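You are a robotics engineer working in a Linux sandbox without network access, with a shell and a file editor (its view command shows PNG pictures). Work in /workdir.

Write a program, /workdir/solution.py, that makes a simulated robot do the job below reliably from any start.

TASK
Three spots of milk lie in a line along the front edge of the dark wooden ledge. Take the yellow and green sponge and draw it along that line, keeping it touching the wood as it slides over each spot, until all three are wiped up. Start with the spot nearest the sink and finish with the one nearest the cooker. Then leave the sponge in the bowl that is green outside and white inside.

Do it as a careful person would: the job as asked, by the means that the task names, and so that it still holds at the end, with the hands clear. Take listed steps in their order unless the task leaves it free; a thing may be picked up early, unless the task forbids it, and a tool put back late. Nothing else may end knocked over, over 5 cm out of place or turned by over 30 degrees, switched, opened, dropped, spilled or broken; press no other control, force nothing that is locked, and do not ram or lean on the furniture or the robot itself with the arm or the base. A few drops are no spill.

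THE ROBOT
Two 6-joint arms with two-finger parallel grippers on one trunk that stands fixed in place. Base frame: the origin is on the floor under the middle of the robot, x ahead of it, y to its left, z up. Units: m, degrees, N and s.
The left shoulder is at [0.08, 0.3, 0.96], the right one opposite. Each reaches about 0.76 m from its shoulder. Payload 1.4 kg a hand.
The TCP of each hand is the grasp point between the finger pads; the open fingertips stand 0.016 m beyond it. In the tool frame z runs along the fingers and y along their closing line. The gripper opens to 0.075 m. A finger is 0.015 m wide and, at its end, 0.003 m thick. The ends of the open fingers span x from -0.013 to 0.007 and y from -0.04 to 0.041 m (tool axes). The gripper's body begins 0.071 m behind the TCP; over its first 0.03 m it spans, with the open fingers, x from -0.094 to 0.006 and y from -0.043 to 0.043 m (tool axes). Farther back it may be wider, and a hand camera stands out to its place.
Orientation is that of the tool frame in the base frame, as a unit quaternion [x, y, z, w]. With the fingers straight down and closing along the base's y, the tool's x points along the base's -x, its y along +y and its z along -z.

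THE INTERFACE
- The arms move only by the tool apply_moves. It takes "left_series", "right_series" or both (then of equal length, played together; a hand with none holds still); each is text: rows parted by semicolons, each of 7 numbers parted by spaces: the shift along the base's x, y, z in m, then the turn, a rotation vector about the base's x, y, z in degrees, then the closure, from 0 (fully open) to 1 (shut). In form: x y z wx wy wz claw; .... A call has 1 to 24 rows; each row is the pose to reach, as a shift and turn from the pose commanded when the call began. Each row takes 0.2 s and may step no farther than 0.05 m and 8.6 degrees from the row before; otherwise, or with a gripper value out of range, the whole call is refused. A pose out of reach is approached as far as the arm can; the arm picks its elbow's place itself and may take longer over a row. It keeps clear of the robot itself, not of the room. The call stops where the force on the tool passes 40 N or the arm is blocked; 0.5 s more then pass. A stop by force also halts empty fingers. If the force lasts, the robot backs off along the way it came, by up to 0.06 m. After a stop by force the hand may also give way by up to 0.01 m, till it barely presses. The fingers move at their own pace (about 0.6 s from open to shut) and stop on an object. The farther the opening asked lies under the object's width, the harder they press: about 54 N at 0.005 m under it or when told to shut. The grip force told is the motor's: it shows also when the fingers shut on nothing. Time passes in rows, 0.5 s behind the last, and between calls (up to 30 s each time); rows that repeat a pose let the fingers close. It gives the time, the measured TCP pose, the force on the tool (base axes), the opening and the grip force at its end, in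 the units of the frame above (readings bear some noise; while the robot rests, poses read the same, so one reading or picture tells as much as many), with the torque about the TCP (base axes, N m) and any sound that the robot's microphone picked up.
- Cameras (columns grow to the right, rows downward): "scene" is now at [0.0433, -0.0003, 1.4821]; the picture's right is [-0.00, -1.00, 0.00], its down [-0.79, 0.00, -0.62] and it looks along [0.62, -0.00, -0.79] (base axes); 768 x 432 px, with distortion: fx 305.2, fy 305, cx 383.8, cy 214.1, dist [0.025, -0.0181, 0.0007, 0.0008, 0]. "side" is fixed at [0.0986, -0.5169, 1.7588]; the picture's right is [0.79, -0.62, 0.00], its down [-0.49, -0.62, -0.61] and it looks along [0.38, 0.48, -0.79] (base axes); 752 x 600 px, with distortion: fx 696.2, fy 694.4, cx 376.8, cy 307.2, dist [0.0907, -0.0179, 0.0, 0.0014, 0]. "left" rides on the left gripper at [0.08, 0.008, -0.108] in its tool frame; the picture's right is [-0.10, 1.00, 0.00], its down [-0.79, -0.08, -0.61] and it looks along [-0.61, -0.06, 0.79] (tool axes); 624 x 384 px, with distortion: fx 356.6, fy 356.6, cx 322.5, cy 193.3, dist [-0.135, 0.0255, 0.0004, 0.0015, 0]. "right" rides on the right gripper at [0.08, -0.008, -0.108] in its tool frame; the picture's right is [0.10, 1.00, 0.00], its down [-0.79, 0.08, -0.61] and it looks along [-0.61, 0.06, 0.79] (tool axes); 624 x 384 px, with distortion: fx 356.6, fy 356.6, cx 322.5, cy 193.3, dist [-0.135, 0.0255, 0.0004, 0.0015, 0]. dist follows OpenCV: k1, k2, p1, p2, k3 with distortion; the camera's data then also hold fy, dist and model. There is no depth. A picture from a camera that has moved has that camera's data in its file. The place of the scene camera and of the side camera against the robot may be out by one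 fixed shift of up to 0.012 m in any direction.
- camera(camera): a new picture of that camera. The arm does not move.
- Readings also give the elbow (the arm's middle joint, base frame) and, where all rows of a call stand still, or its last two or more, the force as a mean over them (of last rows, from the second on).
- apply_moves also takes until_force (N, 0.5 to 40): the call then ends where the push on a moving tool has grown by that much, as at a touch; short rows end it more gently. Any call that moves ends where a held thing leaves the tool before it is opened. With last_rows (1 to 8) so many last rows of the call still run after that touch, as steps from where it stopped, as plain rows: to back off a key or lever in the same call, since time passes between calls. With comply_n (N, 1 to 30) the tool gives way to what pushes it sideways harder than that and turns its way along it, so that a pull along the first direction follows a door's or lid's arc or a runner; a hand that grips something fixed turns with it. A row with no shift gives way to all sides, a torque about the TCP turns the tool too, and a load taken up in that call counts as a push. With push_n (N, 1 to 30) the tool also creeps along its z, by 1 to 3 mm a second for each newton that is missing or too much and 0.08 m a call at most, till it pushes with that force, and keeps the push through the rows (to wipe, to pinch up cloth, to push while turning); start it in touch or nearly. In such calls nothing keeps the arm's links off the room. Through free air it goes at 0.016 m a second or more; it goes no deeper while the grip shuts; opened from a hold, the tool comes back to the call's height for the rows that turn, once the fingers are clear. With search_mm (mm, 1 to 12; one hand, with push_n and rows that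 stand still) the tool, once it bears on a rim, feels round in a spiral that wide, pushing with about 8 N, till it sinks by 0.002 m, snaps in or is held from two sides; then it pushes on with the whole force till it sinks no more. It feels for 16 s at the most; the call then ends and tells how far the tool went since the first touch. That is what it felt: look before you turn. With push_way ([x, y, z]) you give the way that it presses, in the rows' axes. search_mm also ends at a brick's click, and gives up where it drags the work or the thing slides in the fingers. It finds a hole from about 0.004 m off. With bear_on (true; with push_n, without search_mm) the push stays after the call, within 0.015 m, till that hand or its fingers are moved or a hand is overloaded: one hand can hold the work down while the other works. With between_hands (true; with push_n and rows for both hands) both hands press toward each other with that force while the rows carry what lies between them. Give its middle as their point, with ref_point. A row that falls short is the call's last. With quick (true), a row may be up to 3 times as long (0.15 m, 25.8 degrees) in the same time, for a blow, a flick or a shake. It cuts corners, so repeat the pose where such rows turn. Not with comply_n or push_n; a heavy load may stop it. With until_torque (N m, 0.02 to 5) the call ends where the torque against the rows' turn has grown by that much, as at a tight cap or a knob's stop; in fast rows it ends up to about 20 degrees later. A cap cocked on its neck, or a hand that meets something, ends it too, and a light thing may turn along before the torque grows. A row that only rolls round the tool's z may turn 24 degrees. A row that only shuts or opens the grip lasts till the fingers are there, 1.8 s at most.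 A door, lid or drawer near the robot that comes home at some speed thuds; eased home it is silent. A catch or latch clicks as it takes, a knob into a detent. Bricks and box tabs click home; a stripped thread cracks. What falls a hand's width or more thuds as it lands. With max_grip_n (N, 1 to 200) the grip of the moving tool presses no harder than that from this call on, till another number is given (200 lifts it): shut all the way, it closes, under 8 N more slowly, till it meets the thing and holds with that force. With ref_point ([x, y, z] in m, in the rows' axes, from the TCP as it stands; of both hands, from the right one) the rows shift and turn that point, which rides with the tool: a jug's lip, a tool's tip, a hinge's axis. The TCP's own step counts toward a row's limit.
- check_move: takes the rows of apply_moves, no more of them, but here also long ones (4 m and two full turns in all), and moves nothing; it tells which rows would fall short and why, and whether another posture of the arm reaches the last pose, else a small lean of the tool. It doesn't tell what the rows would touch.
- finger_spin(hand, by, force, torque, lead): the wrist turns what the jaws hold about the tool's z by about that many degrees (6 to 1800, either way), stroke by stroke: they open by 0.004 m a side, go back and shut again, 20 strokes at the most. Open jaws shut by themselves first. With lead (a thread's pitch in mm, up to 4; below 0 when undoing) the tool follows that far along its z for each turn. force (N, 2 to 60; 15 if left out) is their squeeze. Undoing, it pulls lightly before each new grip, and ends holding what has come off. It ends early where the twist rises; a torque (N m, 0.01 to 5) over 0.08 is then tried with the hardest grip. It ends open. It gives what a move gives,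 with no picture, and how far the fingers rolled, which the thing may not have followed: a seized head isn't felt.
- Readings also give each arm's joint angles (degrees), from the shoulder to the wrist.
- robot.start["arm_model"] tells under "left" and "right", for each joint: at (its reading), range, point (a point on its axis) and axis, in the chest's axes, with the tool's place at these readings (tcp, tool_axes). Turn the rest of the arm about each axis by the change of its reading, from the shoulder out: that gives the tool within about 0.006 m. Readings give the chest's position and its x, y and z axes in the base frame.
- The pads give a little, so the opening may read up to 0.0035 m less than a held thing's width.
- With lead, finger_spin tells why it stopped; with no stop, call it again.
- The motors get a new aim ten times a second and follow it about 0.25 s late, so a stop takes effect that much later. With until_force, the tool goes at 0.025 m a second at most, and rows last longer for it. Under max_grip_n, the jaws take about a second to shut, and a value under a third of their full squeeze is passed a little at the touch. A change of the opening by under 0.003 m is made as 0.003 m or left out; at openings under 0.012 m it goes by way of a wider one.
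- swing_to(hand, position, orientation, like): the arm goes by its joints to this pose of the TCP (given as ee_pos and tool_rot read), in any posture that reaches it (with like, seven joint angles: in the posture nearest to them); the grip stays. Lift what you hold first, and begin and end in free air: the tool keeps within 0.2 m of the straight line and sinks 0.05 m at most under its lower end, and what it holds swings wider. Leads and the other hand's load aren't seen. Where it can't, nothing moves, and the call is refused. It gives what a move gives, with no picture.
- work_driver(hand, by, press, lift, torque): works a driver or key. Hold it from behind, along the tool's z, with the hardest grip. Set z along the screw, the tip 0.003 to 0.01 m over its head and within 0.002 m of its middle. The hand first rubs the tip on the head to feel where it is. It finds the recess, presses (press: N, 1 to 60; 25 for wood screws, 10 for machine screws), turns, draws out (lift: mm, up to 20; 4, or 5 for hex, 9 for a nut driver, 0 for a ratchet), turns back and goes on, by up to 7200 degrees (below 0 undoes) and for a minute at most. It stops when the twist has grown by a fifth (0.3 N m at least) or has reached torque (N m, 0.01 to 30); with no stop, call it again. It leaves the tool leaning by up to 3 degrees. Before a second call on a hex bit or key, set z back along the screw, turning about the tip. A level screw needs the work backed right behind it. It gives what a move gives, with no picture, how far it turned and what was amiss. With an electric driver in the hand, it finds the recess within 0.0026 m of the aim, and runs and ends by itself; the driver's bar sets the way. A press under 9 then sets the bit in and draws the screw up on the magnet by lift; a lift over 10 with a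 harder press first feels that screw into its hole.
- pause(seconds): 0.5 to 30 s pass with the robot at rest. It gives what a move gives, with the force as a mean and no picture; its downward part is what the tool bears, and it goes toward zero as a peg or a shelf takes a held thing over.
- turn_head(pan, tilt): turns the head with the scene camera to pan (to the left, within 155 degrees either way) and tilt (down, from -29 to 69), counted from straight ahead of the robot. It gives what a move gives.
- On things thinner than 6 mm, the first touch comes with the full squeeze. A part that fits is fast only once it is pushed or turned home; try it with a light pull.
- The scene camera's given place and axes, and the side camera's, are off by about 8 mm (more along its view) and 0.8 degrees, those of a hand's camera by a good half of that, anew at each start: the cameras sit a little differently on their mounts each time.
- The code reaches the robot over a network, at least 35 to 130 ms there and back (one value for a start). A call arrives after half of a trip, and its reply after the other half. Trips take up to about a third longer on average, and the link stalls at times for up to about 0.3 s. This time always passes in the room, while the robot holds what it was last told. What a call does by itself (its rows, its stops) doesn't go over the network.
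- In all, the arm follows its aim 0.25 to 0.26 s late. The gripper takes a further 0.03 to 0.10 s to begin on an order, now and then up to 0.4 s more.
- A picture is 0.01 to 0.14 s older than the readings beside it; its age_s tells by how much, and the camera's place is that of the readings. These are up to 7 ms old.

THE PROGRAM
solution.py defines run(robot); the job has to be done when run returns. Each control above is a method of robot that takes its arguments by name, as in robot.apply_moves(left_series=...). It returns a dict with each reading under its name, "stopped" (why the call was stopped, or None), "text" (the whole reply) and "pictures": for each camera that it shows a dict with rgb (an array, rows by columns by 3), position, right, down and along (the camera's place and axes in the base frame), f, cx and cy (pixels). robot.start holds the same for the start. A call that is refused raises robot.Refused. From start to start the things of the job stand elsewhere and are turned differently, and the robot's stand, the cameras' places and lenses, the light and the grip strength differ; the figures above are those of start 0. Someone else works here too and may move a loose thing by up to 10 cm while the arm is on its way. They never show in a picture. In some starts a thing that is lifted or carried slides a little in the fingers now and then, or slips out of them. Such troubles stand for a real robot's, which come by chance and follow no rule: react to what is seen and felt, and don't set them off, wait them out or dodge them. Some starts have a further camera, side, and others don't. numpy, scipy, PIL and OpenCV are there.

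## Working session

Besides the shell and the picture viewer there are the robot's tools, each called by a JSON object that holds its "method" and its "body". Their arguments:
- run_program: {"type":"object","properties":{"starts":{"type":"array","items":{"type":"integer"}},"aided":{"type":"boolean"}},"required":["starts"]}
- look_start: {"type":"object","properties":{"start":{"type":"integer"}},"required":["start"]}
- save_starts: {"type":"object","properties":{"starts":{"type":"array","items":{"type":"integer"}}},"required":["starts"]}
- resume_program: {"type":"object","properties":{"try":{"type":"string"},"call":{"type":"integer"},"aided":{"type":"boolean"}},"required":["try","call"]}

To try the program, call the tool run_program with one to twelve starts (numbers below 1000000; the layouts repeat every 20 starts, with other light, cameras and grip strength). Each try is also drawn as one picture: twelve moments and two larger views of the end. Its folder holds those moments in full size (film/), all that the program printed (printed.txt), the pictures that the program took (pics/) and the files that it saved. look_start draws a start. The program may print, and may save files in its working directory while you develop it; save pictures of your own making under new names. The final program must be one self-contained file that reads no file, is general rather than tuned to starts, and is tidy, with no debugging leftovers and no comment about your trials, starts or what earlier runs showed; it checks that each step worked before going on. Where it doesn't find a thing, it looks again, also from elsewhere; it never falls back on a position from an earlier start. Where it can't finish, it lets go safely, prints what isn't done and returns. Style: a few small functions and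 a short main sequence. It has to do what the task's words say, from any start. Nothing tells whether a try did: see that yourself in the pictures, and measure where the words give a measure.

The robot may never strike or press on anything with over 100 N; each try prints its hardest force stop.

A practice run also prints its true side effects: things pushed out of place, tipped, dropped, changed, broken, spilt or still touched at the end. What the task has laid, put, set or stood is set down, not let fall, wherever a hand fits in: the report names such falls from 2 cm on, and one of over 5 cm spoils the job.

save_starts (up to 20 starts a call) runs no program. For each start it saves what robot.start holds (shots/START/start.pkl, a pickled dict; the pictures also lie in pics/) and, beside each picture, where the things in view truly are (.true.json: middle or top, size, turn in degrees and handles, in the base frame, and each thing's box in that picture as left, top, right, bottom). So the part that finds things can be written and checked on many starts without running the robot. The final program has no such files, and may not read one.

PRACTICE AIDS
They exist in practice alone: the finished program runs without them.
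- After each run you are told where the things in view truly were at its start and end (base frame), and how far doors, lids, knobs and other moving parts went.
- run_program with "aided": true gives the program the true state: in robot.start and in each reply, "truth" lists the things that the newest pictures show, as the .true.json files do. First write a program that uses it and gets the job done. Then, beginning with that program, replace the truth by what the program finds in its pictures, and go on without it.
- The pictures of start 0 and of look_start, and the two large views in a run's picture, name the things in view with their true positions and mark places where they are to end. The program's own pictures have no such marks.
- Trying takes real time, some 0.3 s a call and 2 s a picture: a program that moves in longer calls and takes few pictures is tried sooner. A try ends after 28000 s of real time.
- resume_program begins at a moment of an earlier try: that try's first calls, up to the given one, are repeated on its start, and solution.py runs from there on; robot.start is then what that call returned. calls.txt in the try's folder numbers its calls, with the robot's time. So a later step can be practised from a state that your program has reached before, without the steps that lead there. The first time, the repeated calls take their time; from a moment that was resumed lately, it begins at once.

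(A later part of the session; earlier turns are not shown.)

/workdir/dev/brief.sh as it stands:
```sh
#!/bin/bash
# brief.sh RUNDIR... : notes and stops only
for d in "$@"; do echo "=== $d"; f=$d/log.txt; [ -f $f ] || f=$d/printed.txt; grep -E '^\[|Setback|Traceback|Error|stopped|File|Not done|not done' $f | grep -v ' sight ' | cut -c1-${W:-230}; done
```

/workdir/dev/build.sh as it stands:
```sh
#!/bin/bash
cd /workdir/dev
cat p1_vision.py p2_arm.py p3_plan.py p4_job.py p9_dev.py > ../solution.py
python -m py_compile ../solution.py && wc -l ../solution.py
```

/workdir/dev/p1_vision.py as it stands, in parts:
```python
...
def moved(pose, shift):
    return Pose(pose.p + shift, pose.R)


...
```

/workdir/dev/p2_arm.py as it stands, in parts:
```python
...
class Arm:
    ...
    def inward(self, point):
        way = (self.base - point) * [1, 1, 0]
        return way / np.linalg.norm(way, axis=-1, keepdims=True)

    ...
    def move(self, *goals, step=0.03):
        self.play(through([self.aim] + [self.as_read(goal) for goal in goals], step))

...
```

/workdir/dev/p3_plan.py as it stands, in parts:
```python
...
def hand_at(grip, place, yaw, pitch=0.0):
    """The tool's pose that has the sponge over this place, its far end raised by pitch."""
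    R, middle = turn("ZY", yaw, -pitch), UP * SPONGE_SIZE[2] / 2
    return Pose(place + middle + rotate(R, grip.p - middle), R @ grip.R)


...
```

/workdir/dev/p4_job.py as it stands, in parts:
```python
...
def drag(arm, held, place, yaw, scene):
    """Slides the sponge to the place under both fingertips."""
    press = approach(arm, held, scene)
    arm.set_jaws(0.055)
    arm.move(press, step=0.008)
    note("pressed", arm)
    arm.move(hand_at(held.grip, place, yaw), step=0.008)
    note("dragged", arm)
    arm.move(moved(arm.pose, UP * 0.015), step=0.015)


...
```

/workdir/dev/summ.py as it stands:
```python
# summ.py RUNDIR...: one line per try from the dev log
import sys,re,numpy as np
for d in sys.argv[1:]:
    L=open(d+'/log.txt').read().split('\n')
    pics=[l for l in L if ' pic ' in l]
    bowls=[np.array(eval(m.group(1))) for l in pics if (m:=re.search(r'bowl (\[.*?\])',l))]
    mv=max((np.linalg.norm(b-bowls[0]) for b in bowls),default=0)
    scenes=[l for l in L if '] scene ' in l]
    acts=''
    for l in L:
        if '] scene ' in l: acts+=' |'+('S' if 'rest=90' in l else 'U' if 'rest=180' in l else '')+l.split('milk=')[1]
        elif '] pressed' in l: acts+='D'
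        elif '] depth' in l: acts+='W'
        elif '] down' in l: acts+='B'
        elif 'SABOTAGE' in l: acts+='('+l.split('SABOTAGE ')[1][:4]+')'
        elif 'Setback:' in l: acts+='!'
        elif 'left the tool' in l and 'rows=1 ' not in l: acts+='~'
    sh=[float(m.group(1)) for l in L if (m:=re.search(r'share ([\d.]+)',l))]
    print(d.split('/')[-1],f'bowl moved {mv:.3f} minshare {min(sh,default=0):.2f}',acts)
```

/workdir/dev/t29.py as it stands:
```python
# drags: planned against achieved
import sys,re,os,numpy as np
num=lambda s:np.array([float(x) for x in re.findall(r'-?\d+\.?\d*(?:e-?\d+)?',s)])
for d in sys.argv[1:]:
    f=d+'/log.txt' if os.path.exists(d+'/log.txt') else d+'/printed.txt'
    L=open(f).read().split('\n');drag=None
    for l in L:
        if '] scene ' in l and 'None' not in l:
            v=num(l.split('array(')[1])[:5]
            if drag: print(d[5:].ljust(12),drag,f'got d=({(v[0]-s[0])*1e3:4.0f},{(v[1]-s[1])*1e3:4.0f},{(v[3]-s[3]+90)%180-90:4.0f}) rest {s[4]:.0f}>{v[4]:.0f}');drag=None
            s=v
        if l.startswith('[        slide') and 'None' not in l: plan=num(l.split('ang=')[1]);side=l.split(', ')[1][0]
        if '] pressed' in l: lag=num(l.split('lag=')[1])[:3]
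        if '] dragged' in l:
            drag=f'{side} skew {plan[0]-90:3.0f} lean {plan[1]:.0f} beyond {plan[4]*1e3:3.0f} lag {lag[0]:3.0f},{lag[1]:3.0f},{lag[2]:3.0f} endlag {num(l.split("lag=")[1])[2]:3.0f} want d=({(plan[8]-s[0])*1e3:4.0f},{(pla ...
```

{"method": "run_program", "body": {"starts": [69,13,19,20,23,24,78,71,61,18,4,67], "aided": true}}

```text
start 69: the program ran to its end; ended at 114 s after 93 calls; force stops 0; side effects: none; picture: runs/015_start69/film.png
truly, at the start (base frame, m): sponge middle [0.473, -0.028, 0.926]; cereal bowl middle [0.516, -0.178, 0.944], turned -88.0 degrees; seasoning jar middle [0.693, 0.188, 0.973], turned -20.0 degrees; seasoning jar flip lid middle [0.693, 0.188, 1.04], turned to -0.0 degrees (shut 0.0, open 150.0); spinach leaf middle [0.746, 0.372, 0.918], turned -69.0 degrees
truly, at the end (base frame, m): sponge middle [0.516, -0.182, 0.951]; cereal bowl middle [0.516, -0.178, 0.944], turned -88.0 degrees; spinach leaf middle [0.722, -0.467, 0.979], turned 10.0 degrees
truly, parts that move: seasoning jar flip lid turns from 0 (shut) to 150 (open) degrees: -0 at the start, -0 to -0 on the way, -0 at the end; salt canister spout turns from 0 (shut) to 60 (open) degrees: -0 at the start, -0 to -0 on the way, -0 at the end

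start 13: the program ran to its end; ended at 135 s after 103 calls; force stops 0; side effects: none; picture: runs/015_start13/film.png
truly, at the start (base frame, m): sponge middle [0.51, -0.079, 0.926]; cereal bowl middle [0.592, -0.261, 0.944], turned 115.0 degrees; seasoning jar middle [0.693, 0.138, 0.973], turned -20.0 degrees; spinach leaf middle [0.746, 0.322, 0.918], turned -69.0 degrees; seasoning jar flip lid middle [0.693, 0.138, 1.04], turned to -0.0 degrees (shut 0.0, open 150.0)
truly, at the end (base frame, m): sponge middle [0.673, -0.249, 0.951]; cereal bowl middle [0.667, -0.245, 0.944], turned 107.0 degrees
truly, parts that move: seasoning jar flip lid turns from 0 (shut) to 150 (open) degrees: -0 at the start, -0 to -0 on the way, -0 at the end; salt canister spout turns from 0 (shut) to 60 (open) degrees: -0 at the start, -0 to -0 on the way, -0 at the end; egg carton lid turns from 0 (shut) to 165 (open) degrees: 6.9 at the start, 6.9 to 6.9 on the way, 6.9 at the end

start 19: the program ran to its end; ended at 109 s after 85 calls; force stops 0; side effects: none; picture: runs/015_start19/film.png
truly, at the start (base frame, m): sponge middle [0.525, -0.074, 0.926]; cereal bowl middle [0.543, -0.27, 0.944], turned 170.0 degrees; seasoning jar middle [0.693, 0.138, 0.973], turned -20.0 degrees; spinach leaf middle [0.746, 0.322, 0.918], turned -69.0 degrees; seasoning jar flip lid middle [0.693, 0.138, 1.04], turned to -0.0 degrees (shut 0.0, open 150.0)
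truly, at the end (base frame, m): sponge middle [0.543, -0.272, 0.95]; cereal bowl middle [0.543, -0.27, 0.944], turned 170.0 degrees
truly, parts that move: seasoning jar flip lid turns from 0 (shut) to 150 (open) degrees: -0 at the start, -0 to -0 on the way, -0 at the end; salt canister spout turns from 0 (shut) to 60 (open) degrees: -0 at the start, -0 to -0 on the way, -0 at the end

start 20: the program ran to its end; ended at 137 s after 106 calls; force stops 0; side effects: none; picture: runs/015_start20/film.png
truly, at the start (base frame, m): sponge middle [0.447, -0.117, 0.926]; cereal bowl middle [0.54, -0.319, 0.944], turned 118.0 degrees; spinach leaf middle [0.746, 0.272, 0.918], turned -69.0 degrees; seasoning jar middle [0.693, 0.088, 0.973], turned -20.0 degrees
truly, at the end (base frame, m): sponge middle [0.54, -0.321, 0.95]; cereal bowl middle [0.54, -0.319, 0.944], turned 118.0 degrees
truly, parts that move: salt canister spout turns from 0 (shut) to 60 (open) degrees: -0 at the start, -0 to -0 on the way, -0 at the end; seasoning jar flip lid turns from 0 (shut) to 150 (open) degrees: -0 at the start, -0 to -0 on the way, -0 at the end

start 23: the program ran to its end; ended at 116 s after 86 calls; force stops 0; side effects: none; picture: runs/015_start23/film.png
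truly, at the start (base frame, m): sponge middle [0.533, 0.037, 0.926]; cereal bowl middle [0.456, -0.15, 0.944], turned 68.0 degrees; spinach leaf middle [0.672, -0.467, 0.979], turned 10.0 degrees; spinach leaf middle [0.679, -0.48, 0.98], turned -169.0 degrees; spinach leaf middle [0.689, -0.44, 0.971], turned -47.0 degrees; spinach leaf middle [0.693, -0.429, 0.977], turned -42.0 degrees; spinach leaf middle [0.68, -0.512, 0.974], turned -140.0 degrees; spinach leaf middle [0.692, -0.524, 0.967], turned -154.0 degrees; spinach leaf middle [0.717, -0.408, 0.973], turned 107.0 degrees; spinach leaf middle [0.718, -0.415, 0.975], turned 104.0 degrees; spinach leaf middle [0.704, -0.54, 0.972], turned -126.0 degrees; frying pan middle [0.674, -0.497, 0.979], turned -78.0 degrees; spinach leaf middle [0.729, -0.464, 0.971], turned -22.0 degrees; spinach leaf middle [0.712, -0.536, 0.973], turned -133.0 degrees; spinach leaf middle [0.736, -0.497, 0.982], turned 121.0 degrees; spinach leaf middle [0.736, -0.482, 0.98], turned -57.0 degrees
truly, at the end (base frame, m): sponge middle [0.456, -0.151, 0.95]; cereal bowl middle [0.456, -0.15, 0.944], turned 68.0 degrees; spinach leaf middle [0.672, -0.467, 0.979], turned 10.0 degrees; spinach leaf middle [0.679, -0.48, 0.98], turned -169.0 degrees; spinach leaf middle [0.689, -0.44, 0.971], turned -47.0 degrees; spinach leaf middle [0.68, -0.512, 0.974], turned -140.0 degrees; spinach leaf middle [0.693, -0.429, 0.977], turned -42.0 degrees; spinach leaf middle [0.692, -0.524, 0.967], turned -154.0 degrees; spinach leaf middle [0.717, -0.408, 0.973], turned 107.0 degrees
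truly, parts that move: seasoning jar flip lid turns from 0 (shut) to 150 (open) degrees: -0 at the start, -0 to -0 on the way, -0 at the end; salt canister spout turns from 0 (shut) to 60 (open) degrees: -0 at the start, -0 to -0 on the way, -0 at the end

start 24: the program ran to its end; ended at 150 s after 113 calls; force stops 0; side effects: none; picture: runs/015_start24/film.png
truly, at the start (base frame, m): sponge middle [0.631, -0.108, 0.926]; cereal bowl middle [0.619, -0.294, 0.944], turned 89.0 degrees
truly, at the end (base frame, m): sponge middle [0.621, -0.296, 0.951]; cereal bowl middle [0.619, -0.294, 0.944], turned 89.0 degrees
truly, parts that move: salt canister spout turns from 0 (shut) to 60 (open) degrees: -0 at the start, -0 to -0 on the way, -0 at the end; seasoning jar flip lid turns from 0 (shut) to 150 (open) degrees: -0 at the start, -0 to -0 on the way, -0 at the end

start 78: the program ran to its end; ended at 136 s after 105 calls; force stops 0; side effects: none; picture: runs/015_start78/film.png
truly, at the start (base frame, m): sponge middle [0.51, -0.151, 0.926]; cereal bowl middle [0.678, -0.261, 0.944], turned 82.0 degrees
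truly, at the end (base frame, m): sponge middle [0.685, -0.265, 0.952]; cereal bowl middle [0.677, -0.263, 0.944], turned 80.0 degrees
truly, parts that move: salt canister spout turns from 0 (shut) to 60 (open) degrees: -0 at the start, -0 to -0 on the way, -0 at the end; seasoning jar flip lid turns from 0 (shut) to 150 (open) degrees: -0 at the start, -0 to -0 on the way, -0 at the end

start 71: the program ran to its end; ended at 141 s after 102 calls; force stops 0; side effects: none; picture: runs/015_start71/film.png
truly, at the start (base frame, m): sponge middle [0.539, -0.12, 0.926]; cereal bowl middle [0.548, -0.305, 0.944], turned 158.0 degrees; spinach leaf middle [0.746, 0.272, 0.918], turned -69.0 degrees; seasoning jar middle [0.693, 0.088, 0.973], turned -20.0 degrees
truly, at the end (base frame, m): sponge middle [0.549, -0.305, 0.95]; cereal bowl middle [0.548, -0.305, 0.944], turned 158.0 degrees
truly, parts that move: salt canister spout turns from 0 (shut) to 60 (open) degrees: -0 at the start, -0 to -0 on the way, -0 at the end; seasoning jar flip lid turns from 0 (shut) to 150 (open) degrees: -0 at the start, -0 to -0 on the way, -0 at the end

start 61: the program ran to its end; ended at 139 s after 108 calls; force stops 0; side effects: none; picture: runs/015_start61/film.png
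truly, at the start (base frame, m): sponge middle [0.559, -0.03, 0.926]; cereal bowl middle [0.51, -0.236, 0.944], turned -1.0 degrees; seasoning jar middle [0.693, 0.188, 0.973], turned -20.0 degrees; seasoning jar flip lid middle [0.693, 0.188, 1.04], turned to -0.0 degrees (shut 0.0, open 150.0); spinach leaf middle [0.746, 0.372, 0.918], turned -69.0 degrees
truly, at the end (base frame, m): sponge middle [0.51, -0.235, 0.95]; cereal bowl middle [0.51, -0.236, 0.944], turned -1.0 degrees
truly, parts that move: seasoning jar flip lid turns from 0 (shut) to 150 (open) degrees: -0 at the start, -0 to -0 on the way, -0 at the end; salt canister spout turns from 0 (shut) to 60 (open) degrees: -0 at the start, -0 to -0 on the way, -0 at the end

start 18: the program ran to its end; ended at 139 s after 102 calls; force stops 0; side effects: none; picture: runs/015_start18/film.png
truly, at the start (base frame, m): sponge middle [0.51, -0.151, 0.926]; cereal bowl middle [0.678, -0.261, 0.944], turned 82.0 degrees
truly, at the end (base frame, m): sponge middle [0.686, -0.266, 0.952]; cereal bowl middle [0.679, -0.264, 0.944], turned 76.0 degrees
truly, parts that move: salt canister spout turns from 0 (shut) to 60 (open) degrees: -0 at the start, -0 to -0 on the way, -0 at the end; seasoning jar flip lid turns from 0 (shut) to 150 (open) degrees: -0 at the start, -0 to -0 on the way, -0 at the end

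start 4: the program ran to its end; ended at 140 s after 105 calls; force stops 0; side effects: none; picture: runs/015_start4/film.png
truly, at the start (base frame, m): sponge middle [0.631, -0.108, 0.926]; cereal bowl middle [0.619, -0.294, 0.944], turned 89.0 degrees
truly, at the end (base frame, m): sponge middle [0.624, -0.298, 0.951]; cereal bowl middle [0.619, -0.294, 0.944], turned 89.0 degrees
truly, parts that move: salt canister spout turns from 0 (shut) to 60 (open) degrees: -0 at the start, -0 to -0 on the way, -0 at the end; seasoning jar flip lid turns from 0 (shut) to 150 (open) degrees: -0 at the start, -0 to -0 on the way, -0 at the end

start 67: the program ran to its end; ended at 146 s after 111 calls; force stops 0; side effects: none; picture: runs/015_start67/film.png
truly, at the start (base frame, m): sponge middle [0.579, 0.012, 0.926]; cereal bowl middle [0.572, -0.18, 0.944], turned -32.0 degrees; seasoning jar middle [0.693, 0.188, 0.973], turned -20.0 degrees; seasoning jar flip lid middle [0.693, 0.188, 1.04], turned to -0.0 degrees (shut 0.0, open 150.0); spinach leaf middle [0.746, 0.372, 0.918], turned -69.0 degrees
truly, at the end (base frame, m): sponge middle [0.571, -0.18, 0.95]; cereal bowl middle [0.572, -0.18, 0.944], turned -32.0 degrees
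truly, parts that move: seasoning jar flip lid turns from 0 (shut) to 150 (open) degrees: -0 at the start, -0 to -0 on the way, -0 at the end; salt canister spout turns from 0 (shut) to 60 (open) degrees: -0 at the start, -0 to -0 on the way, -0 at the end
```

```bash
cd /workdir; python dev/summ.py runs/015_* | cut -c1-220; python dev/t29.py runs/015_*; for d in runs/015_*; do echo $d left=$(grep -c "left the tool" $d/log.txt) $(cat $d/printed.txt | cut -c1-100 | head -3) $(grep entered $d/log.txt | sed 's/.*lag=\[\(.*\)\] F.*/\1/' | awk '{printf "%s ",$3}') gf $(grep depth $d/log.txt | sed 's/.*gf=//'); done
```

```text
015_start13 bowl moved 0.077 minshare 0.97  |3D |3W |0B |0
015_start18 bowl moved 0.003 minshare 0.96  |3D |3W |0B |0
015_start19 bowl moved 0.000 minshare 0.84  |3W |0B |0
015_start20 bowl moved 0.000 minshare 0.96  |3 |3W |0B |0
015_start23 bowl moved 0.000 minshare 0.91  |3W |0B |0
015_start24 bowl moved 0.000 minshare 0.79  |3D |3W |0B |0
015_start4 bowl moved 0.000 minshare 0.94  |3D |3W |0B |0
015_start61 bowl moved 0.000 minshare 0.87  |3D |3W |0B |0
015_start67 bowl moved 0.000 minshare 0.95  |3D |3W |0B |0
015_start69 bowl moved 0.000 minshare 0.99  |3W |0B |0
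015_start71 bowl moved 0.000 minshare 0.95  |3D |3W |0B |0
015_start78 bowl moved 0.002 minshare 0.87  |3D |3W |0B |0
015_start13  r skew   0 lean 30 beyond   4 lag   6,  4, 16 endlag  18 want d=( -34,  21,  26) got d=(  -6,   9,  27) rest 0>0
015_start18  r skew   0 lean 30 beyond   4 lag  12,  3, 17 endlag   5 want d=(  -7,  89,  26) got d=( -47,  46,  12) rest 0>0
015_start24  r skew  25 lean 45 beyond   0 lag   7,  2, 16 endlag  17 want d=(-134,   4,  44) got d=(-109,   5,  45) rest 0>0
015_start4   r skew  25 lean 45 beyond  -6 lag   6,  2, 17 endlag  14 want d=(-132,   0,  66) got d=(-108,   4,  70) rest 0>0
015_start61  r skew   0 lean 45 beyond  -6 lag   5,  3, 20 endlag  23 want d=( -34,  32,  66) got d=( -12,  27,  64) rest 0>0
015_start67  l skew   0 lean 45 beyond  -0 lag   8, -5, 18 endlag  18 want d=(-132, -13,  52) got d=(-120, -15,  55) rest 0>0
015_start71  r skew   0 lean 30 beyond   4 lag  10,  3, 19 endlag  20 want d=( -38,  14,  30) got d=(  -7,   7,  32) rest 0>0
015_start78  r skew   0 lean 30 beyond   4 lag  10,  3, 16 endlag  10 want d=(  -6,  77,  18) got d=( -25,  31,  18) rest 0>0
runs/015_start13 left=1 2.2 7.5 gf 10.9 0
runs/015_start18 left=1 2.6 4.2 gf 10.5 0
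runs/015_start19 left=2 3.3 6.8 gf 10.6 0
runs/015_start20 left=0 5.4 1.3 5.9 gf 10.8 -10
runs/015_start23 left=0 7.9 7. gf 9.4 0
runs/015_start24 left=1 5.5 5.9 gf 12.3 -20
runs/015_start4 left=1 5.5 7.4 gf 10.3 -20
runs/015_start61 left=1 3.1 4.6 gf 11.0 0
runs/015_start67 left=2 6.8 12.4 5.5 gf 10.4 0
runs/015_start69 left=1 7.7 9.9 gf 11.0 0
runs/015_start71 left=2 4.7 7.1 gf 10.7 0
runs/015_start78 left=1 2.3 2.8 gf 10.8 0
```

```bash
cd /workdir; grep -h "left the tool" runs/015_*/log.txt | sed 's/the held thing left the tool.*//' | cut -c9-200; W=200 dev/brief.sh runs/015_start18 | grep -v stroke | grep -v align | head -30; awk '/dragged/{f=1} f{print; n++} n>5{exit}' runs/015_start18/log.txt | cut -c1-200
```

```text
 #84 r rows=1 t=112.0 p=[0.4535, 0.0007, 0.9329] ang=[-21.9  36.7   2. ] F=[-0.3, -0.3, 1.0] w=0.0347 gf=9.9 stopped in row 1 (right hand): 
 #31 l rows=1 t=47.2 p=[0.4634, -0.1178, 0.9474] ang=[-68.2  41.6   0.9] F=[1.2, -1.0, 0.5] w=0.0347 gf=9.0 stopped in row 1 (left hand): 
 #18 l rows=1 t=26.5 p=[0.5271, -0.085, 0.9424] ang=[-63.4  45.7  -0.9] F=[0.0, -0.4, 0.8] w=0.0334 gf=10.0 stopped in row 1 (left hand): 
 #71 r rows=1 t=92.0 p=[0.4465, 0.0184, 0.9378] ang=[-13.   30.6   4.2] F=[-0.8, -0.9, 0.6] w=0.0329 gf=11.7 stopped in row 1 (right hand): 
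 #36 l rows=1 t=53.9 p=[0.5282, -0.1097, 0.9301] ang=[-60.4  46.1  -0.4] F=[0.3, 0.1, 1.0] w=0.0328 gf=12.4 stopped in row 1 (left hand): 
 #89 r rows=1 t=119.7 p=[0.5119, -0.037, 0.937] ang=[-22.7  39.    3.8] F=[-1.2, 0.2, 0.7] w=0.0338 gf=10.9 stopped in row 1 (right hand): 
 #89 r rows=1 t=116.4 p=[0.4625, 0.0168, 0.9232] ang=[20.6 24.7 -0.8] F=[0.8, -0.6, 0.1] w=0.035 gf=10.2 stopped in row 1 (right hand): 
 #32 l rows=1 t=50.1 p=[0.4624, -0.0037, 0.9328] ang=[-56.3  29.2  -2.4] F=[0.0, 0.0, 1.6] w=0.0348 gf=10.4 stopped in row 1 (left hand): 
 #92 r rows=1 t=122.5 p=[0.4461, 0.0652, 0.9337] ang=[ 1.1 38.2  3.2] F=[1.1, 2.0, 1.3] w=0.033 gf=11.3 stopped in row 1 (right hand): 
 #19 l rows=1 t=25.8 p=[0.4762, -0.0247, 0.9459] ang=[-9.2 26.5 -2.3] F=[1.2, -0.3, 0.3] w=0.0341 gf=9.4 stopped in row 1 (left hand): 
 #33 l rows=1 t=49.4 p=[0.523, -0.1197, 0.9503] ang=[-40.2  46.6  -0.2] F=[1.9, -1.7, 1.5] w=0.0345 gf=10.1 stopped in row 1 (left hand): 
 #85 r rows=1 t=119.3 p=[0.4558, -0.0406, 0.9397] ang=[-23.5  32.1   3. ] F=[-0.1, -0.9, 0.0] w=0.0345 gf=10.7 stopped in row 1 (right hand): 
 #87 r rows=1 t=113.1 p=[0.5084, 0.001, 0.9348] ang=[ 0.2 36.4  0.7] F=[-1.0, 0.1, 1.2] w=0.0347 gf=9.8 stopped in row 1 (right hand): 
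=== runs/015_start18
[  10.4] scene sponge=Sponge(p=array([ 0.5192, -0.1488,  0.91  ]), yaw=103.57309167421053, rest=0) bowl=[ 0.688 -0.258  0.978] spots=[[0.541, 0.292], [0.543, 0.172], [0.541, 0.05]] milk=3
[  10.4] fetch left 4.339 Held(ang=[-0. 45.  5.] p=[-0.024   0.      0.0252] yaw=-76 rest=0) 
[        carry (4.865, left, Held(ang=[-0. 45.  5.] p=[-0.024   0.      0.0252] yaw=-76 rest=0), [ 0.5117 -0.06    0.91  ], -50.000) 
[        slide (0.569, right, Held(ang=[90. 30.  0.] p=[-0.      0.004   0.0314] yaw=-76 rest=0), [ 0.5117 -0.06    0.91  ], -50.000)
[  21.2] pressed right pose=[ 0.5348 -0.1453  0.9584] ang=[13.3 33.4 -0.1] lag=[11.6  2.6 17. ] F=[4.5, 2.2, 5.7] w=0.055 gf=0.1
[  24.2] dragged right pose=[ 0.5179 -0.0613  0.9467] ang=[39.  30.8 -0.8] lag=[ 3.1 -3.9  5.3] F=[0.6, -0.9, 1.1] w=0.055 gf=0.0
[  32.3] scene sponge=Sponge(p=array([ 0.4718, -0.1031,  0.91  ]), yaw=115.29855368550612, rest=0) bowl=[ 0.687 -0.259  0.978] spots=[[0.541, 0.292], [0.543, 0.172], [0.541, 0.05]] milk=3
[  32.3] fetch left 0.347 Held(ang=[-0. 38.  0.] p=[-0.004   0.      0.0239] yaw=-65 rest=0) 
[        carry (0.631, left, Held(ang=[-0. 38.  0.] p=[-0.004   0.      0.0239] yaw=-65 rest=0), [ 0.5117 -0.06    0.91  ], -50.000) 
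[        slide (0.508, right, Held(ang=[90. 30.  0.] p=[-0.      0.004   0.0314] yaw=-65 rest=0), [ 0.5117 -0.06    0.91  ], -50.000)
[  43.5] entered left pose=[ 0.47   -0.0942  0.9365] ang=[-64.8  37.6  -0.1] lag=[-0.1  5.3  2.6] F=[-5.8, 5.1, -1.4] w=0.075 gf=0.0
         #31 l rows=1 t=47.2 p=[0.4634, -0.1178, 0.9474] ang=[-68.2  41.6   0.9] F=[1.2, -1.0, 0.5] w=0.0347 gf=9.0 stopped in row 1 (left hand): the held thing left the tool; the commanded pose is no
[  53.0] lane 0.080 10
[  67.9] depth left pose=[0.5391 0.3741 0.932 ] ang=[-0.2 39.3  0.1] lag=[ 2.1 -2.9 14.1] F=[-1.3, -1.1, 4.5] w=0.0338 gf=10.5 0
[  86.7] hand over 2.381 [ 0.5117 -0.      0.91  ] 0.000
[ 101.0] scene sponge=Sponge(p=array([ 0.5087, -0.0025,  0.91  ]), yaw=-0.18262942989084874, rest=0) bowl=[ 0.69  -0.26   0.978] spots=[[0.541, 0.292], [0.543, 0.172], [0.541, 0.05]] milk=0
[ 101.0] fetch right 2.291 Held(ang=[-0. 38.  0.] p=[-0.004   0.      0.0239] yaw=-0 rest=0) 
[        carry (2.332, left, Held(ang=[-0. 30.  0.] p=[-0.004   0.      0.0244] yaw=-0 rest=0), [ 0.5117 -0.      0.91  ], -10.000) 
[        slide (2.975, right, Held(ang=[65. 38.  0.] p=[-0.0018  0.002   0.0309] yaw=-0 rest=0), [ 0.5117 -0.      0.91  ], -10.000)
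[ 113.0] entered right pose=[ 0.504  -0.0029  0.9381] ang=[-0.3 38.4 -0.6] lag=[-0.7 -0.4  4.2] F=[2.9, 3.0, 2.3] w=0.075 gf=0.1
[ 126.7] bowl over [ 0.687 -0.261  0.978] [ 0.69  -0.26   0.978] [ 3.6505 20.    ] 2.124
[ 130.8] down right pose=[ 0.6857 -0.2605  0.9611] ang=[ 2.9 58.5 -0.3] lag=[4.7 0.9 3. ] F=[4.8, 1.0, 2.2] w=0.0338 gf=10.2
[ 139.1] scene sponge=None bowl=[ 0.687 -0.26   0.978] spots=[[0.541, 0.292], [0.543, 0.172], [0.541, 0.05]] milk=0
[  24.2] dragged right pose=[ 0.5179 -0.0613  0.9467] ang=[39.  30.8 -0.8] lag=[ 3.1 -3.9  5.3] F=[0.6, -0.9, 1.1] w=0.055 gf=0.0
         #16 r rows=2 t=25.2 p=[0.5155, -0.0627, 0.9524] ang=[39.6 29.4 -0.1] F=[-6.9, -4.1, -3.0] w=0.055 gf=0.1  
         #17 r rows=1 t=26.2 p=[0.5157, -0.062, 0.9542] ang=[39.6 29.5 -0.2] F=[-2.8, -3.9, -1.8] w=0.075 gf=0.1  
         #18 r rows=6 t=28.0 p=[0.4751, -0.086, 1.0167] ang=[39.5 29.3 -0.2] F=[4.5, 2.4, 1.6] w=0.075 gf=0.0  
         #19 r rows=13 t=31.2 p=[0.27, -0.4009, 1.013] ang=[-9.3 18.7 -1.3] F=[3.1, -1.0, 1.4] w=0.075 gf=0.0  
         #21 pic 4 scene sponge [0.463, -0.105, 0.926] yaw -64 top 0.942 bowl [0.678, -0.261, 0.944]
```

View /workdir/runs/015_start18/film.png

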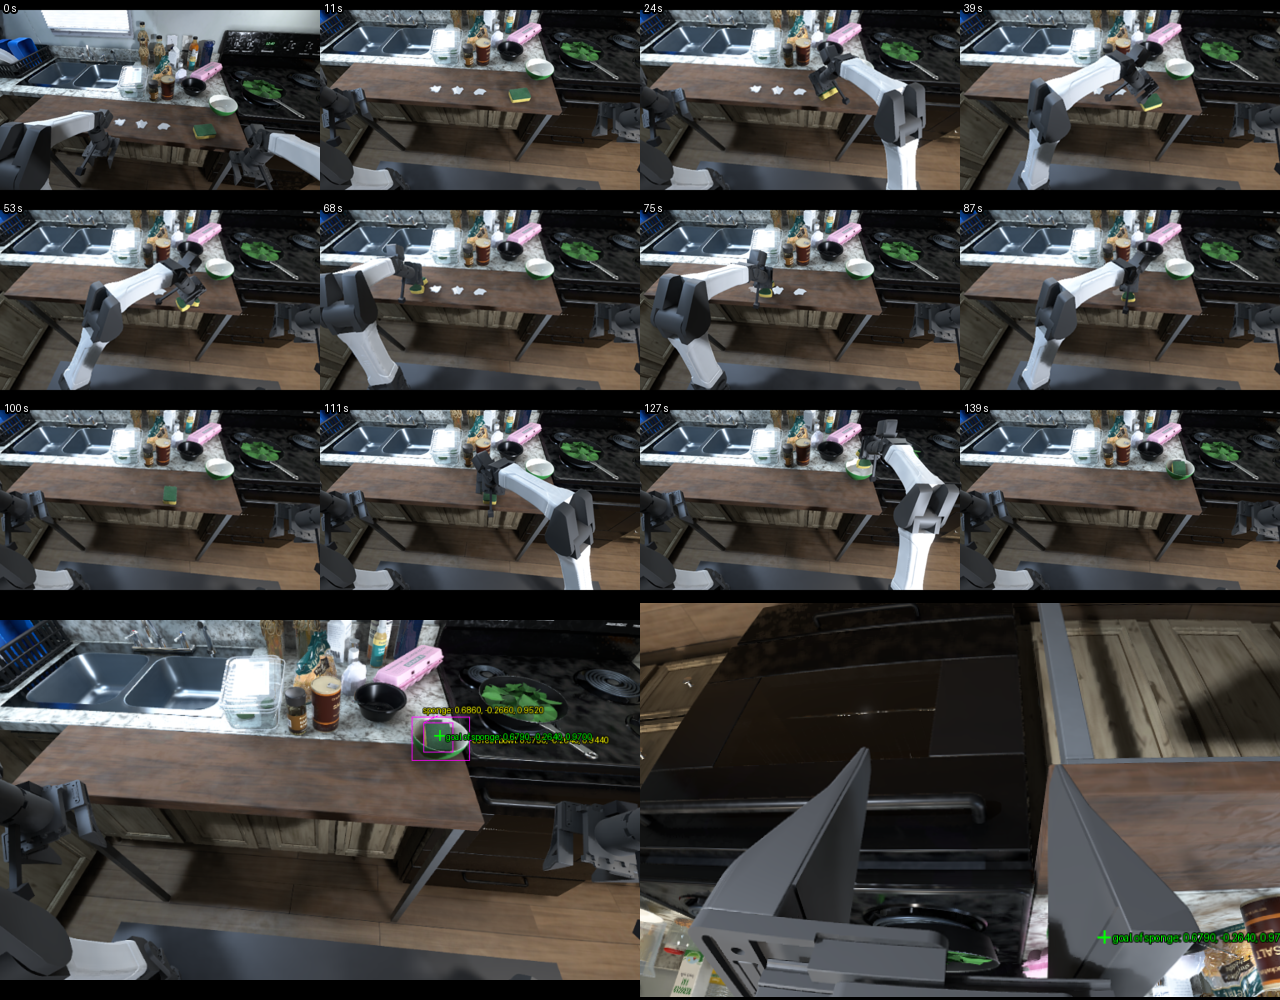

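```bash
cd /workdir/dev; python - <<'E'
s=open('p4_job.py').read()
s=s.replace('''    arm.move(hand_at(held.grip, place, yaw), step=0.008)
''','''    trim = arm.inward(press.p) * 0.018           # a pressing arm gives way outward
    arm.move(moved(press, trim), moved(hand_at(held.grip, place, yaw), trim), step=0.008)
''')
open('p4_job.py','w').write(s)
E
./build.sh; python t29.py ../runs/00[789]_* ../runs/014_* | cut -c1-130
```

```text
1089 ../solution.py
ns/007_start11 r skew   0 lean 38 beyond   8 lag  12,  4, 18 endlag  20 want d=( -74,  13,  18) got d=( -50,   9,  16) rest 0>0
ns/007_start13 r skew   0 lean 30 beyond  10 lag  10,  4, 17 endlag  18 want d=( -34,  20,  26) got d=(  -4,   6,  24) rest 0>0
ns/007_start18 r skew   0 lean 30 beyond  10 lag  14,  3, 16 endlag   4 want d=(  -8,  89,  27) got d=( -25,  18,  20) rest 0>0
ns/007_start19 r skew   0 lean 30 beyond  10 lag  12,  5, 18 endlag  20 want d=( -54,   5,   7) got d=( -27,   5,   7) rest 0>0
ns/007_start4 r skew   0 lean 52 beyond  -2 lag   5,  3, 18 endlag  16 want d=(-133,   0,  66) got d=(-112,  -2,  68) rest 0>0
ns/008_start21 r skew  25 lean 45 beyond   6 lag   5,  4, 17 endlag  16 want d=( -90,  -3,  37) got d=( -67,  -5,  35) rest 0>0
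ns/008_start23 l skew   0 lean 45 beyond   6 lag  10, -4, 16 endlag  16 want d=(-133, -39,  30) got d=(-115, -34,  31) rest 0>0
ns/008_start24 r skew  25 lean 45 beyond   0 lag   8,  2, 16 endlag  17 want d=(-134,   4,  45) got d=(-111,   6,  46) rest 0>0
ns/008_start27 l skew   0 lean 45 beyond  -6 lag   8, -2, 17 endlag  17 want d=(-128, -15,  54) got d=(-121, -18,  57) rest 0>0
ns/008_start38 r skew   0 lean 30 beyond  10 lag  12,  2, 15 endlag   4 want d=(  -7,  88,  29) got d=( -43,  50,  20) rest 0>0
ns/008_start44 r skew  25 lean 45 beyond   6 lag   8,  2, 16 endlag  13 want d=(-127,  -2,  66) got d=(-104,   6,  67) rest 0>0
ns/009_start58 r skew   0 lean 30 beyond  10 lag  14,  5, 16 endlag   4 want d=(  -1,  73,  28) got d=( -26,  29,  16) rest 0>0
ns/014_start61 r skew  25 lean 45 beyond   6 lag   5,  2, 17 endlag  17 want d=( -94,  -8,  46) got d=( -67,  -6,  48) rest 0>0
ns/014_start63 l skew -25 lean 45 beyond   0 lag   6, -7, 12 endlag  14 want d=( -22,  16,  50) got d=( -11,  13,  35) rest 90>90
ns/014_start64 r skew  25 lean 45 beyond   6 lag   7,  3, 15 endlag  15 want d=(-107,   6,  66) got d=( -89,   5,  69) rest 0>0
ns/014_start67 l skew   0 lean 45 beyond  -0 lag   8, -5, 19 endlag  18 want d=(-132, -13,  52) got d=(-117, -15,  57) rest 0>0
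ns/014_start71 r skew   0 lean 30 beyond  10 lag  11,  4, 17 endlag  18 want d=( -38,  14,  29) got d=(  -6,   5,  27) rest 0>0
ns/014_start71 r skew   0 lean 38 beyond   2 lag  10,  3, 14 endlag   0 want d=( -79,  27,  17) got d=( -13,  40, -15) rest 90>180
ns/014_start78 r skew   0 lean 30 beyond  10 lag  15,  5, 16 endlag   5 want d=(  -6,  77,  18) got d=( -35,  40,   6) rest 0>0
ns/014_start78 r skew   0 lean 38 beyond   2 lag   5,  3, 18 endlag   3 want d=(  15,  62,  37) got d=(  10,  46,  35) rest 90>0
```

{"method": "run_program", "body": {"starts": [18,78,38,13,4,61], "aided": true}}

```text
start 18: the program ran to its end; ended at 144 s after 106 calls; force stops 0; side effects: none; picture: runs/016_start18/film.png
truly, at the start (base frame, m): sponge middle [0.51, -0.151, 0.926]; cereal bowl middle [0.678, -0.261, 0.944], turned 82.0 degrees
truly, at the end (base frame, m): sponge middle [0.684, -0.265, 0.952]; cereal bowl middle [0.678, -0.262, 0.944], turned 80.0 degrees
truly, parts that move: salt canister spout turns from 0 (shut) to 60 (open) degrees: -0 at the start, -0 to -0 on the way, -0 at the end; seasoning jar flip lid turns from 0 (shut) to 150 (open) degrees: -0 at the start, -0 to -0 on the way, -0 at the end

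start 78: the program ran to its end; ended at 142 s after 111 calls; force stops 0; side effects: none; picture: runs/016_start78/film.png
truly, at the start (base frame, m): sponge middle [0.51, -0.151, 0.926]; cereal bowl middle [0.678, -0.261, 0.944], turned 82.0 degrees
truly, at the end (base frame, m): sponge middle [0.686, -0.262, 0.952]; cereal bowl middle [0.678, -0.262, 0.944], turned 80.0 degrees
truly, parts that move: salt canister spout turns from 0 (shut) to 60 (open) degrees: -0 at the start, -0 to -0 on the way, -0 at the end; seasoning jar flip lid turns from 0 (shut) to 150 (open) degrees: -0 at the start, -0 to -0 on the way, -0 at the end

start 38: the program ran to its end; ended at 135 s after 102 calls; force stops 0; side effects: none; picture: runs/016_start38/film.png
truly, at the start (base frame, m): sponge middle [0.51, -0.151, 0.926]; cereal bowl middle [0.678, -0.261, 0.944], turned 82.0 degrees
truly, at the end (base frame, m): sponge middle [0.685, -0.26, 0.952]; cereal bowl middle [0.678, -0.261, 0.944], turned 81.0 degrees
truly, parts that move: salt canister spout turns from 0 (shut) to 60 (open) degrees: -0 at the start, -0 to -0 on the way, -0 at the end; seasoning jar flip lid turns from 0 (shut) to 150 (open) degrees: -0 at the start, -0 to -0 on the way, -0 at the end

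start 13: the program ran to its end; ended at 132 s after 99 calls; force stops 0; side effects: none; picture: runs/016_start13/film.png
truly, at the start (base frame, m): sponge middle [0.51, -0.079, 0.926]; cereal bowl middle [0.592, -0.261, 0.944], turned 115.0 degrees; seasoning jar middle [0.693, 0.138, 0.973], turned -20.0 degrees; spinach leaf middle [0.746, 0.322, 0.918], turned -69.0 degrees; seasoning jar flip lid middle [0.693, 0.138, 1.04], turned to -0.0 degrees (shut 0.0, open 150.0)
truly, at the end (base frame, m): sponge middle [0.594, -0.263, 0.95]; cereal bowl middle [0.592, -0.261, 0.944], turned 115.0 degrees
truly, parts that move: seasoning jar flip lid turns from 0 (shut) to 150 (open) degrees: -0 at the start, -0 to -0 on the way, -0 at the end; salt canister spout turns from 0 (shut) to 60 (open) degrees: -0 at the start, -0 to -0 on the way, -0 at the end

start 4: the program ran to its end; ended at 141 s after 106 calls; force stops 0; side effects: none; picture: runs/016_start4/film.png
truly, at the start (base frame, m): sponge middle [0.631, -0.108, 0.926]; cereal bowl middle [0.619, -0.294, 0.944], turned 89.0 degrees
truly, at the end (base frame, m): sponge middle [0.623, -0.297, 0.951]; cereal bowl middle [0.619, -0.294, 0.944], turned 89.0 degrees
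truly, parts that move: salt canister spout turns from 0 (shut) to 60 (open) degrees: -0 at the start, -0 to -0 on the way, -0 at the end; seasoning jar flip lid turns from 0 (shut) to 150 (open) degrees: -0 at the start, -0 to -0 on the way, -0 at the end

start 61: the program ran to its end; ended at 152 s after 117 calls; force stops 0; side effects: none; picture: runs/016_start61/film.png
truly, at the start (base frame, m): sponge middle [0.559, -0.03, 0.926]; cereal bowl middle [0.51, -0.236, 0.944], turned -1.0 degrees; seasoning jar middle [0.693, 0.188, 0.973], turned -20.0 degrees; seasoning jar flip lid middle [0.693, 0.188, 1.04], turned to -0.0 degrees (shut 0.0, open 150.0); spinach leaf middle [0.746, 0.372, 0.918], turned -69.0 degrees
truly, at the end (base frame, m): sponge middle [0.564, -0.178, 0.95]; cereal bowl middle [0.563, -0.178, 0.944], turned 1.0 degrees
truly, parts that move: seasoning jar flip lid turns from 0 (shut) to 150 (open) degrees: -0 at the start, -0 to -0 on the way, -0 at the end; salt canister spout turns from 0 (shut) to 60 (open) degrees: -0 at the start, -0 to -0 on the way, -0 at the end
Setback: the sponge has been moved
```

```bash
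cd /workdir; python dev/summ.py runs/016_* | cut -c1-220; python dev/t29.py runs/016_*; W=170 dev/brief.sh runs/016_start61 | grep -v -e stroke -e align -e carry -e slide | head -30; grep -h "pic .* scene" runs/016_start61/log.txt | cut -c9-120 | head -8
```

```text
016_start13 bowl moved 0.000 minshare 0.97  |3D |3W |0B |0
016_start18 bowl moved 0.001 minshare 0.96  |3D |3W |0B |0
016_start38 bowl moved 0.000 minshare 0.90  |3D |3W |0B |0
016_start4 bowl moved 0.000 minshare 0.90  |3D |3W |0B |0
016_start61 bowl moved 0.079 minshare 0.86  |3! |3D |3W |0B |0
016_start78 bowl moved 0.001 minshare 0.86  |3D |3W |0B |0
016_start13  r skew   0 lean 30 beyond   4 lag   7,  3, 16 endlag  19 want d=( -34,  21,  26) got d=( -20,   5,  26) rest 0>0
016_start18  r skew   0 lean 30 beyond   4 lag  10,  3, 17 endlag  18 want d=(  -7,  89,  27) got d=( -28,  44,  28) rest 0>0
016_start38  r skew   0 lean 30 beyond   4 lag   9,  4, 16 endlag  19 want d=(  -7,  88,  28) got d=( -21,  50,  29) rest 0>0
016_start4   r skew  25 lean 45 beyond  -6 lag   7,  2, 16 endlag  14 want d=(-133,   0,  66) got d=(-126,  -1,  70) rest 0>0
016_start61  r skew   0 lean 45 beyond  -6 lag   5,  2, 16 endlag  16 want d=( -94,  -7,  44) got d=( -92, -16,  42) rest 0>0
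016_start78  r skew   0 lean 30 beyond   4 lag   8,  2, 17 endlag  18 want d=(  -6,  77,  18) got d=(  -7,  49,  16) rest 0>0
=== runs/016_start61
[  10.2] scene sponge=Sponge(p=array([ 0.577 , -0.0323,  0.91  ]), yaw=84.09712394686828, rest=0) bowl=[ 0.53  -0.246  0.978] spots=[[0.491, 0.351], [0.493, 0.226], [0.49
[  10.2] fetch left inf Held(ang=[-0. -0.  0.] p=[-0.004  0.     0.023] yaw=84 rest=0) 
[  19.6] Setback: the sponge has been moved
[  26.7] scene sponge=Sponge(p=array([ 0.5762, -0.0334,  0.91  ]), yaw=85.98059955305297, rest=0) bowl=[ 0.585 -0.185  0.978] spots=[[0.491, 0.351], [0.493, 0.226], [0.49
[  26.7] fetch left inf Held(ang=[-0. -0.  0.] p=[-0.004  0.     0.023] yaw=86 rest=0) 
[  39.6] pressed right pose=[ 0.5749 -0.0312  0.9561] ang=[-4.  47.   0.9] lag=[ 5.   1.8 15.9] F=[5.3, 3.2, 5.7] w=0.0551 gf=0.1
[  43.1] dragged right pose=[ 0.479  -0.0448  0.9564] ang=[39.5 49.6 -1.5] lag=[17.1  7.7 16.2] F=[5.3, 4.4, 2.6] w=0.0551 gf=0.1
[  51.3] scene sponge=Sponge(p=array([ 0.4847, -0.0499,  0.91  ]), yaw=127.53993877235253, rest=0) bowl=[ 0.584 -0.185  0.978] spots=[[0.491, 0.351], [0.493, 0.226], [0.4
[  51.3] fetch left 0.100 Held(ang=[-0. 34.  0.] p=[-0.004   0.      0.0242] yaw=-52 rest=0) 
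[  61.3] entered left pose=[ 0.4802 -0.0447  0.9369] ang=[-52.4  33.7  -0.1] lag=[-2.1  2.   2.7] F=[-5.0, 4.9, -0.6] w=0.0749 gf=0.1
[  69.0] lane 0.095 5
[  81.0] depth left pose=[0.489  0.4378 0.9321] ang=[-0.  35.6  0.5] lag=[ 3.   1.8 13.9] F=[-1.3, -0.2, 4.9] w=0.0346 gf=10.6 0
[  98.3] hand over 1.071 [0.4627 0.06   0.91  ] 20.000
[ 112.2] scene sponge=Sponge(p=array([0.4568, 0.051 , 0.91  ]), yaw=16.04441644083536, rest=0) bowl=[ 0.585 -0.185  0.978] spots=[[0.491, 0.351], [0.493, 0.226], [0.494, 
[ 112.2] fetch right 0.990 Held(ang=[-0. 38.  0.] p=[-0.004   0.      0.0239] yaw=16 rest=0) 
[ 123.8] entered right pose=[0.4497 0.0479 0.9371] ang=[16.  37.7 -0.2] lag=[-3.3 -1.9  3.2] F=[-6.3, -5.8, -1.6] w=0.0749 gf=0.0
         #96 r rows=1 t=127.1 p=[0.4586, 0.0431, 0.9233] ang=[15.8 33.  -1.8] F=[0.2, 0.3, 1.3] w=0.0346 gf=9.7 stopped in row 1 (right hand): the held thing left the too
[ 138.2] bowl over [ 0.583 -0.185  0.978] [ 0.585 -0.185  0.978] [12.3531  5.    ] 0.823
[ 145.3] down right pose=[ 0.579  -0.1856  0.9583] ang=[12.8 42.7  0.2] lag=[ 0.4  0.4 -1.2] F=[4.9, 1.2, 1.6] w=0.0346 gf=9.3
[ 151.9] scene sponge=None bowl=[ 0.579 -0.183  0.978] spots=[[0.491, 0.351], [0.493, 0.226], [0.494, 0.101]] milk=0
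 #6 pic 0 scene sponge [0.559, -0.03, 0.926] yaw 84 top 0.942 bowl [0.51, -0.236, 0.944]
 #13 pic 3 scene sponge [0.559, -0.03, 0.926] yaw 84 top 0.942 bowl [0.563, -0.178, 0.944]
 #17 pic 4 scene sponge [0.558, -0.031, 0.926] yaw 85 top 0.942 bowl [0.563, -0.178, 0.944]
 #26 pic 8 scene sponge [0.558, -0.031, 0.926] yaw 85 top 0.942 bowl [0.563, -0.178, 0.944]
 #35 pic 9 scene sponge [0.469, -0.046, 0.926] yaw -52 top 0.942 bowl [0.563, -0.178, 0.944]
 #41 pic 12 scene sponge [0.469, -0.046, 0.926] yaw -52 top 0.942 bowl [0.563, -0.178, 0.944]
 #54 pic 13 scene sponge [0.475, 0.44, 0.938] yaw 0 top 0.958 bowl [0.563, -0.178, 0.944]
 #60 pic 14 scene sponge [0.486, 0.439, 0.927] yaw 0 top 0.943 bowl [0.563, -0.178, 0.944]
```

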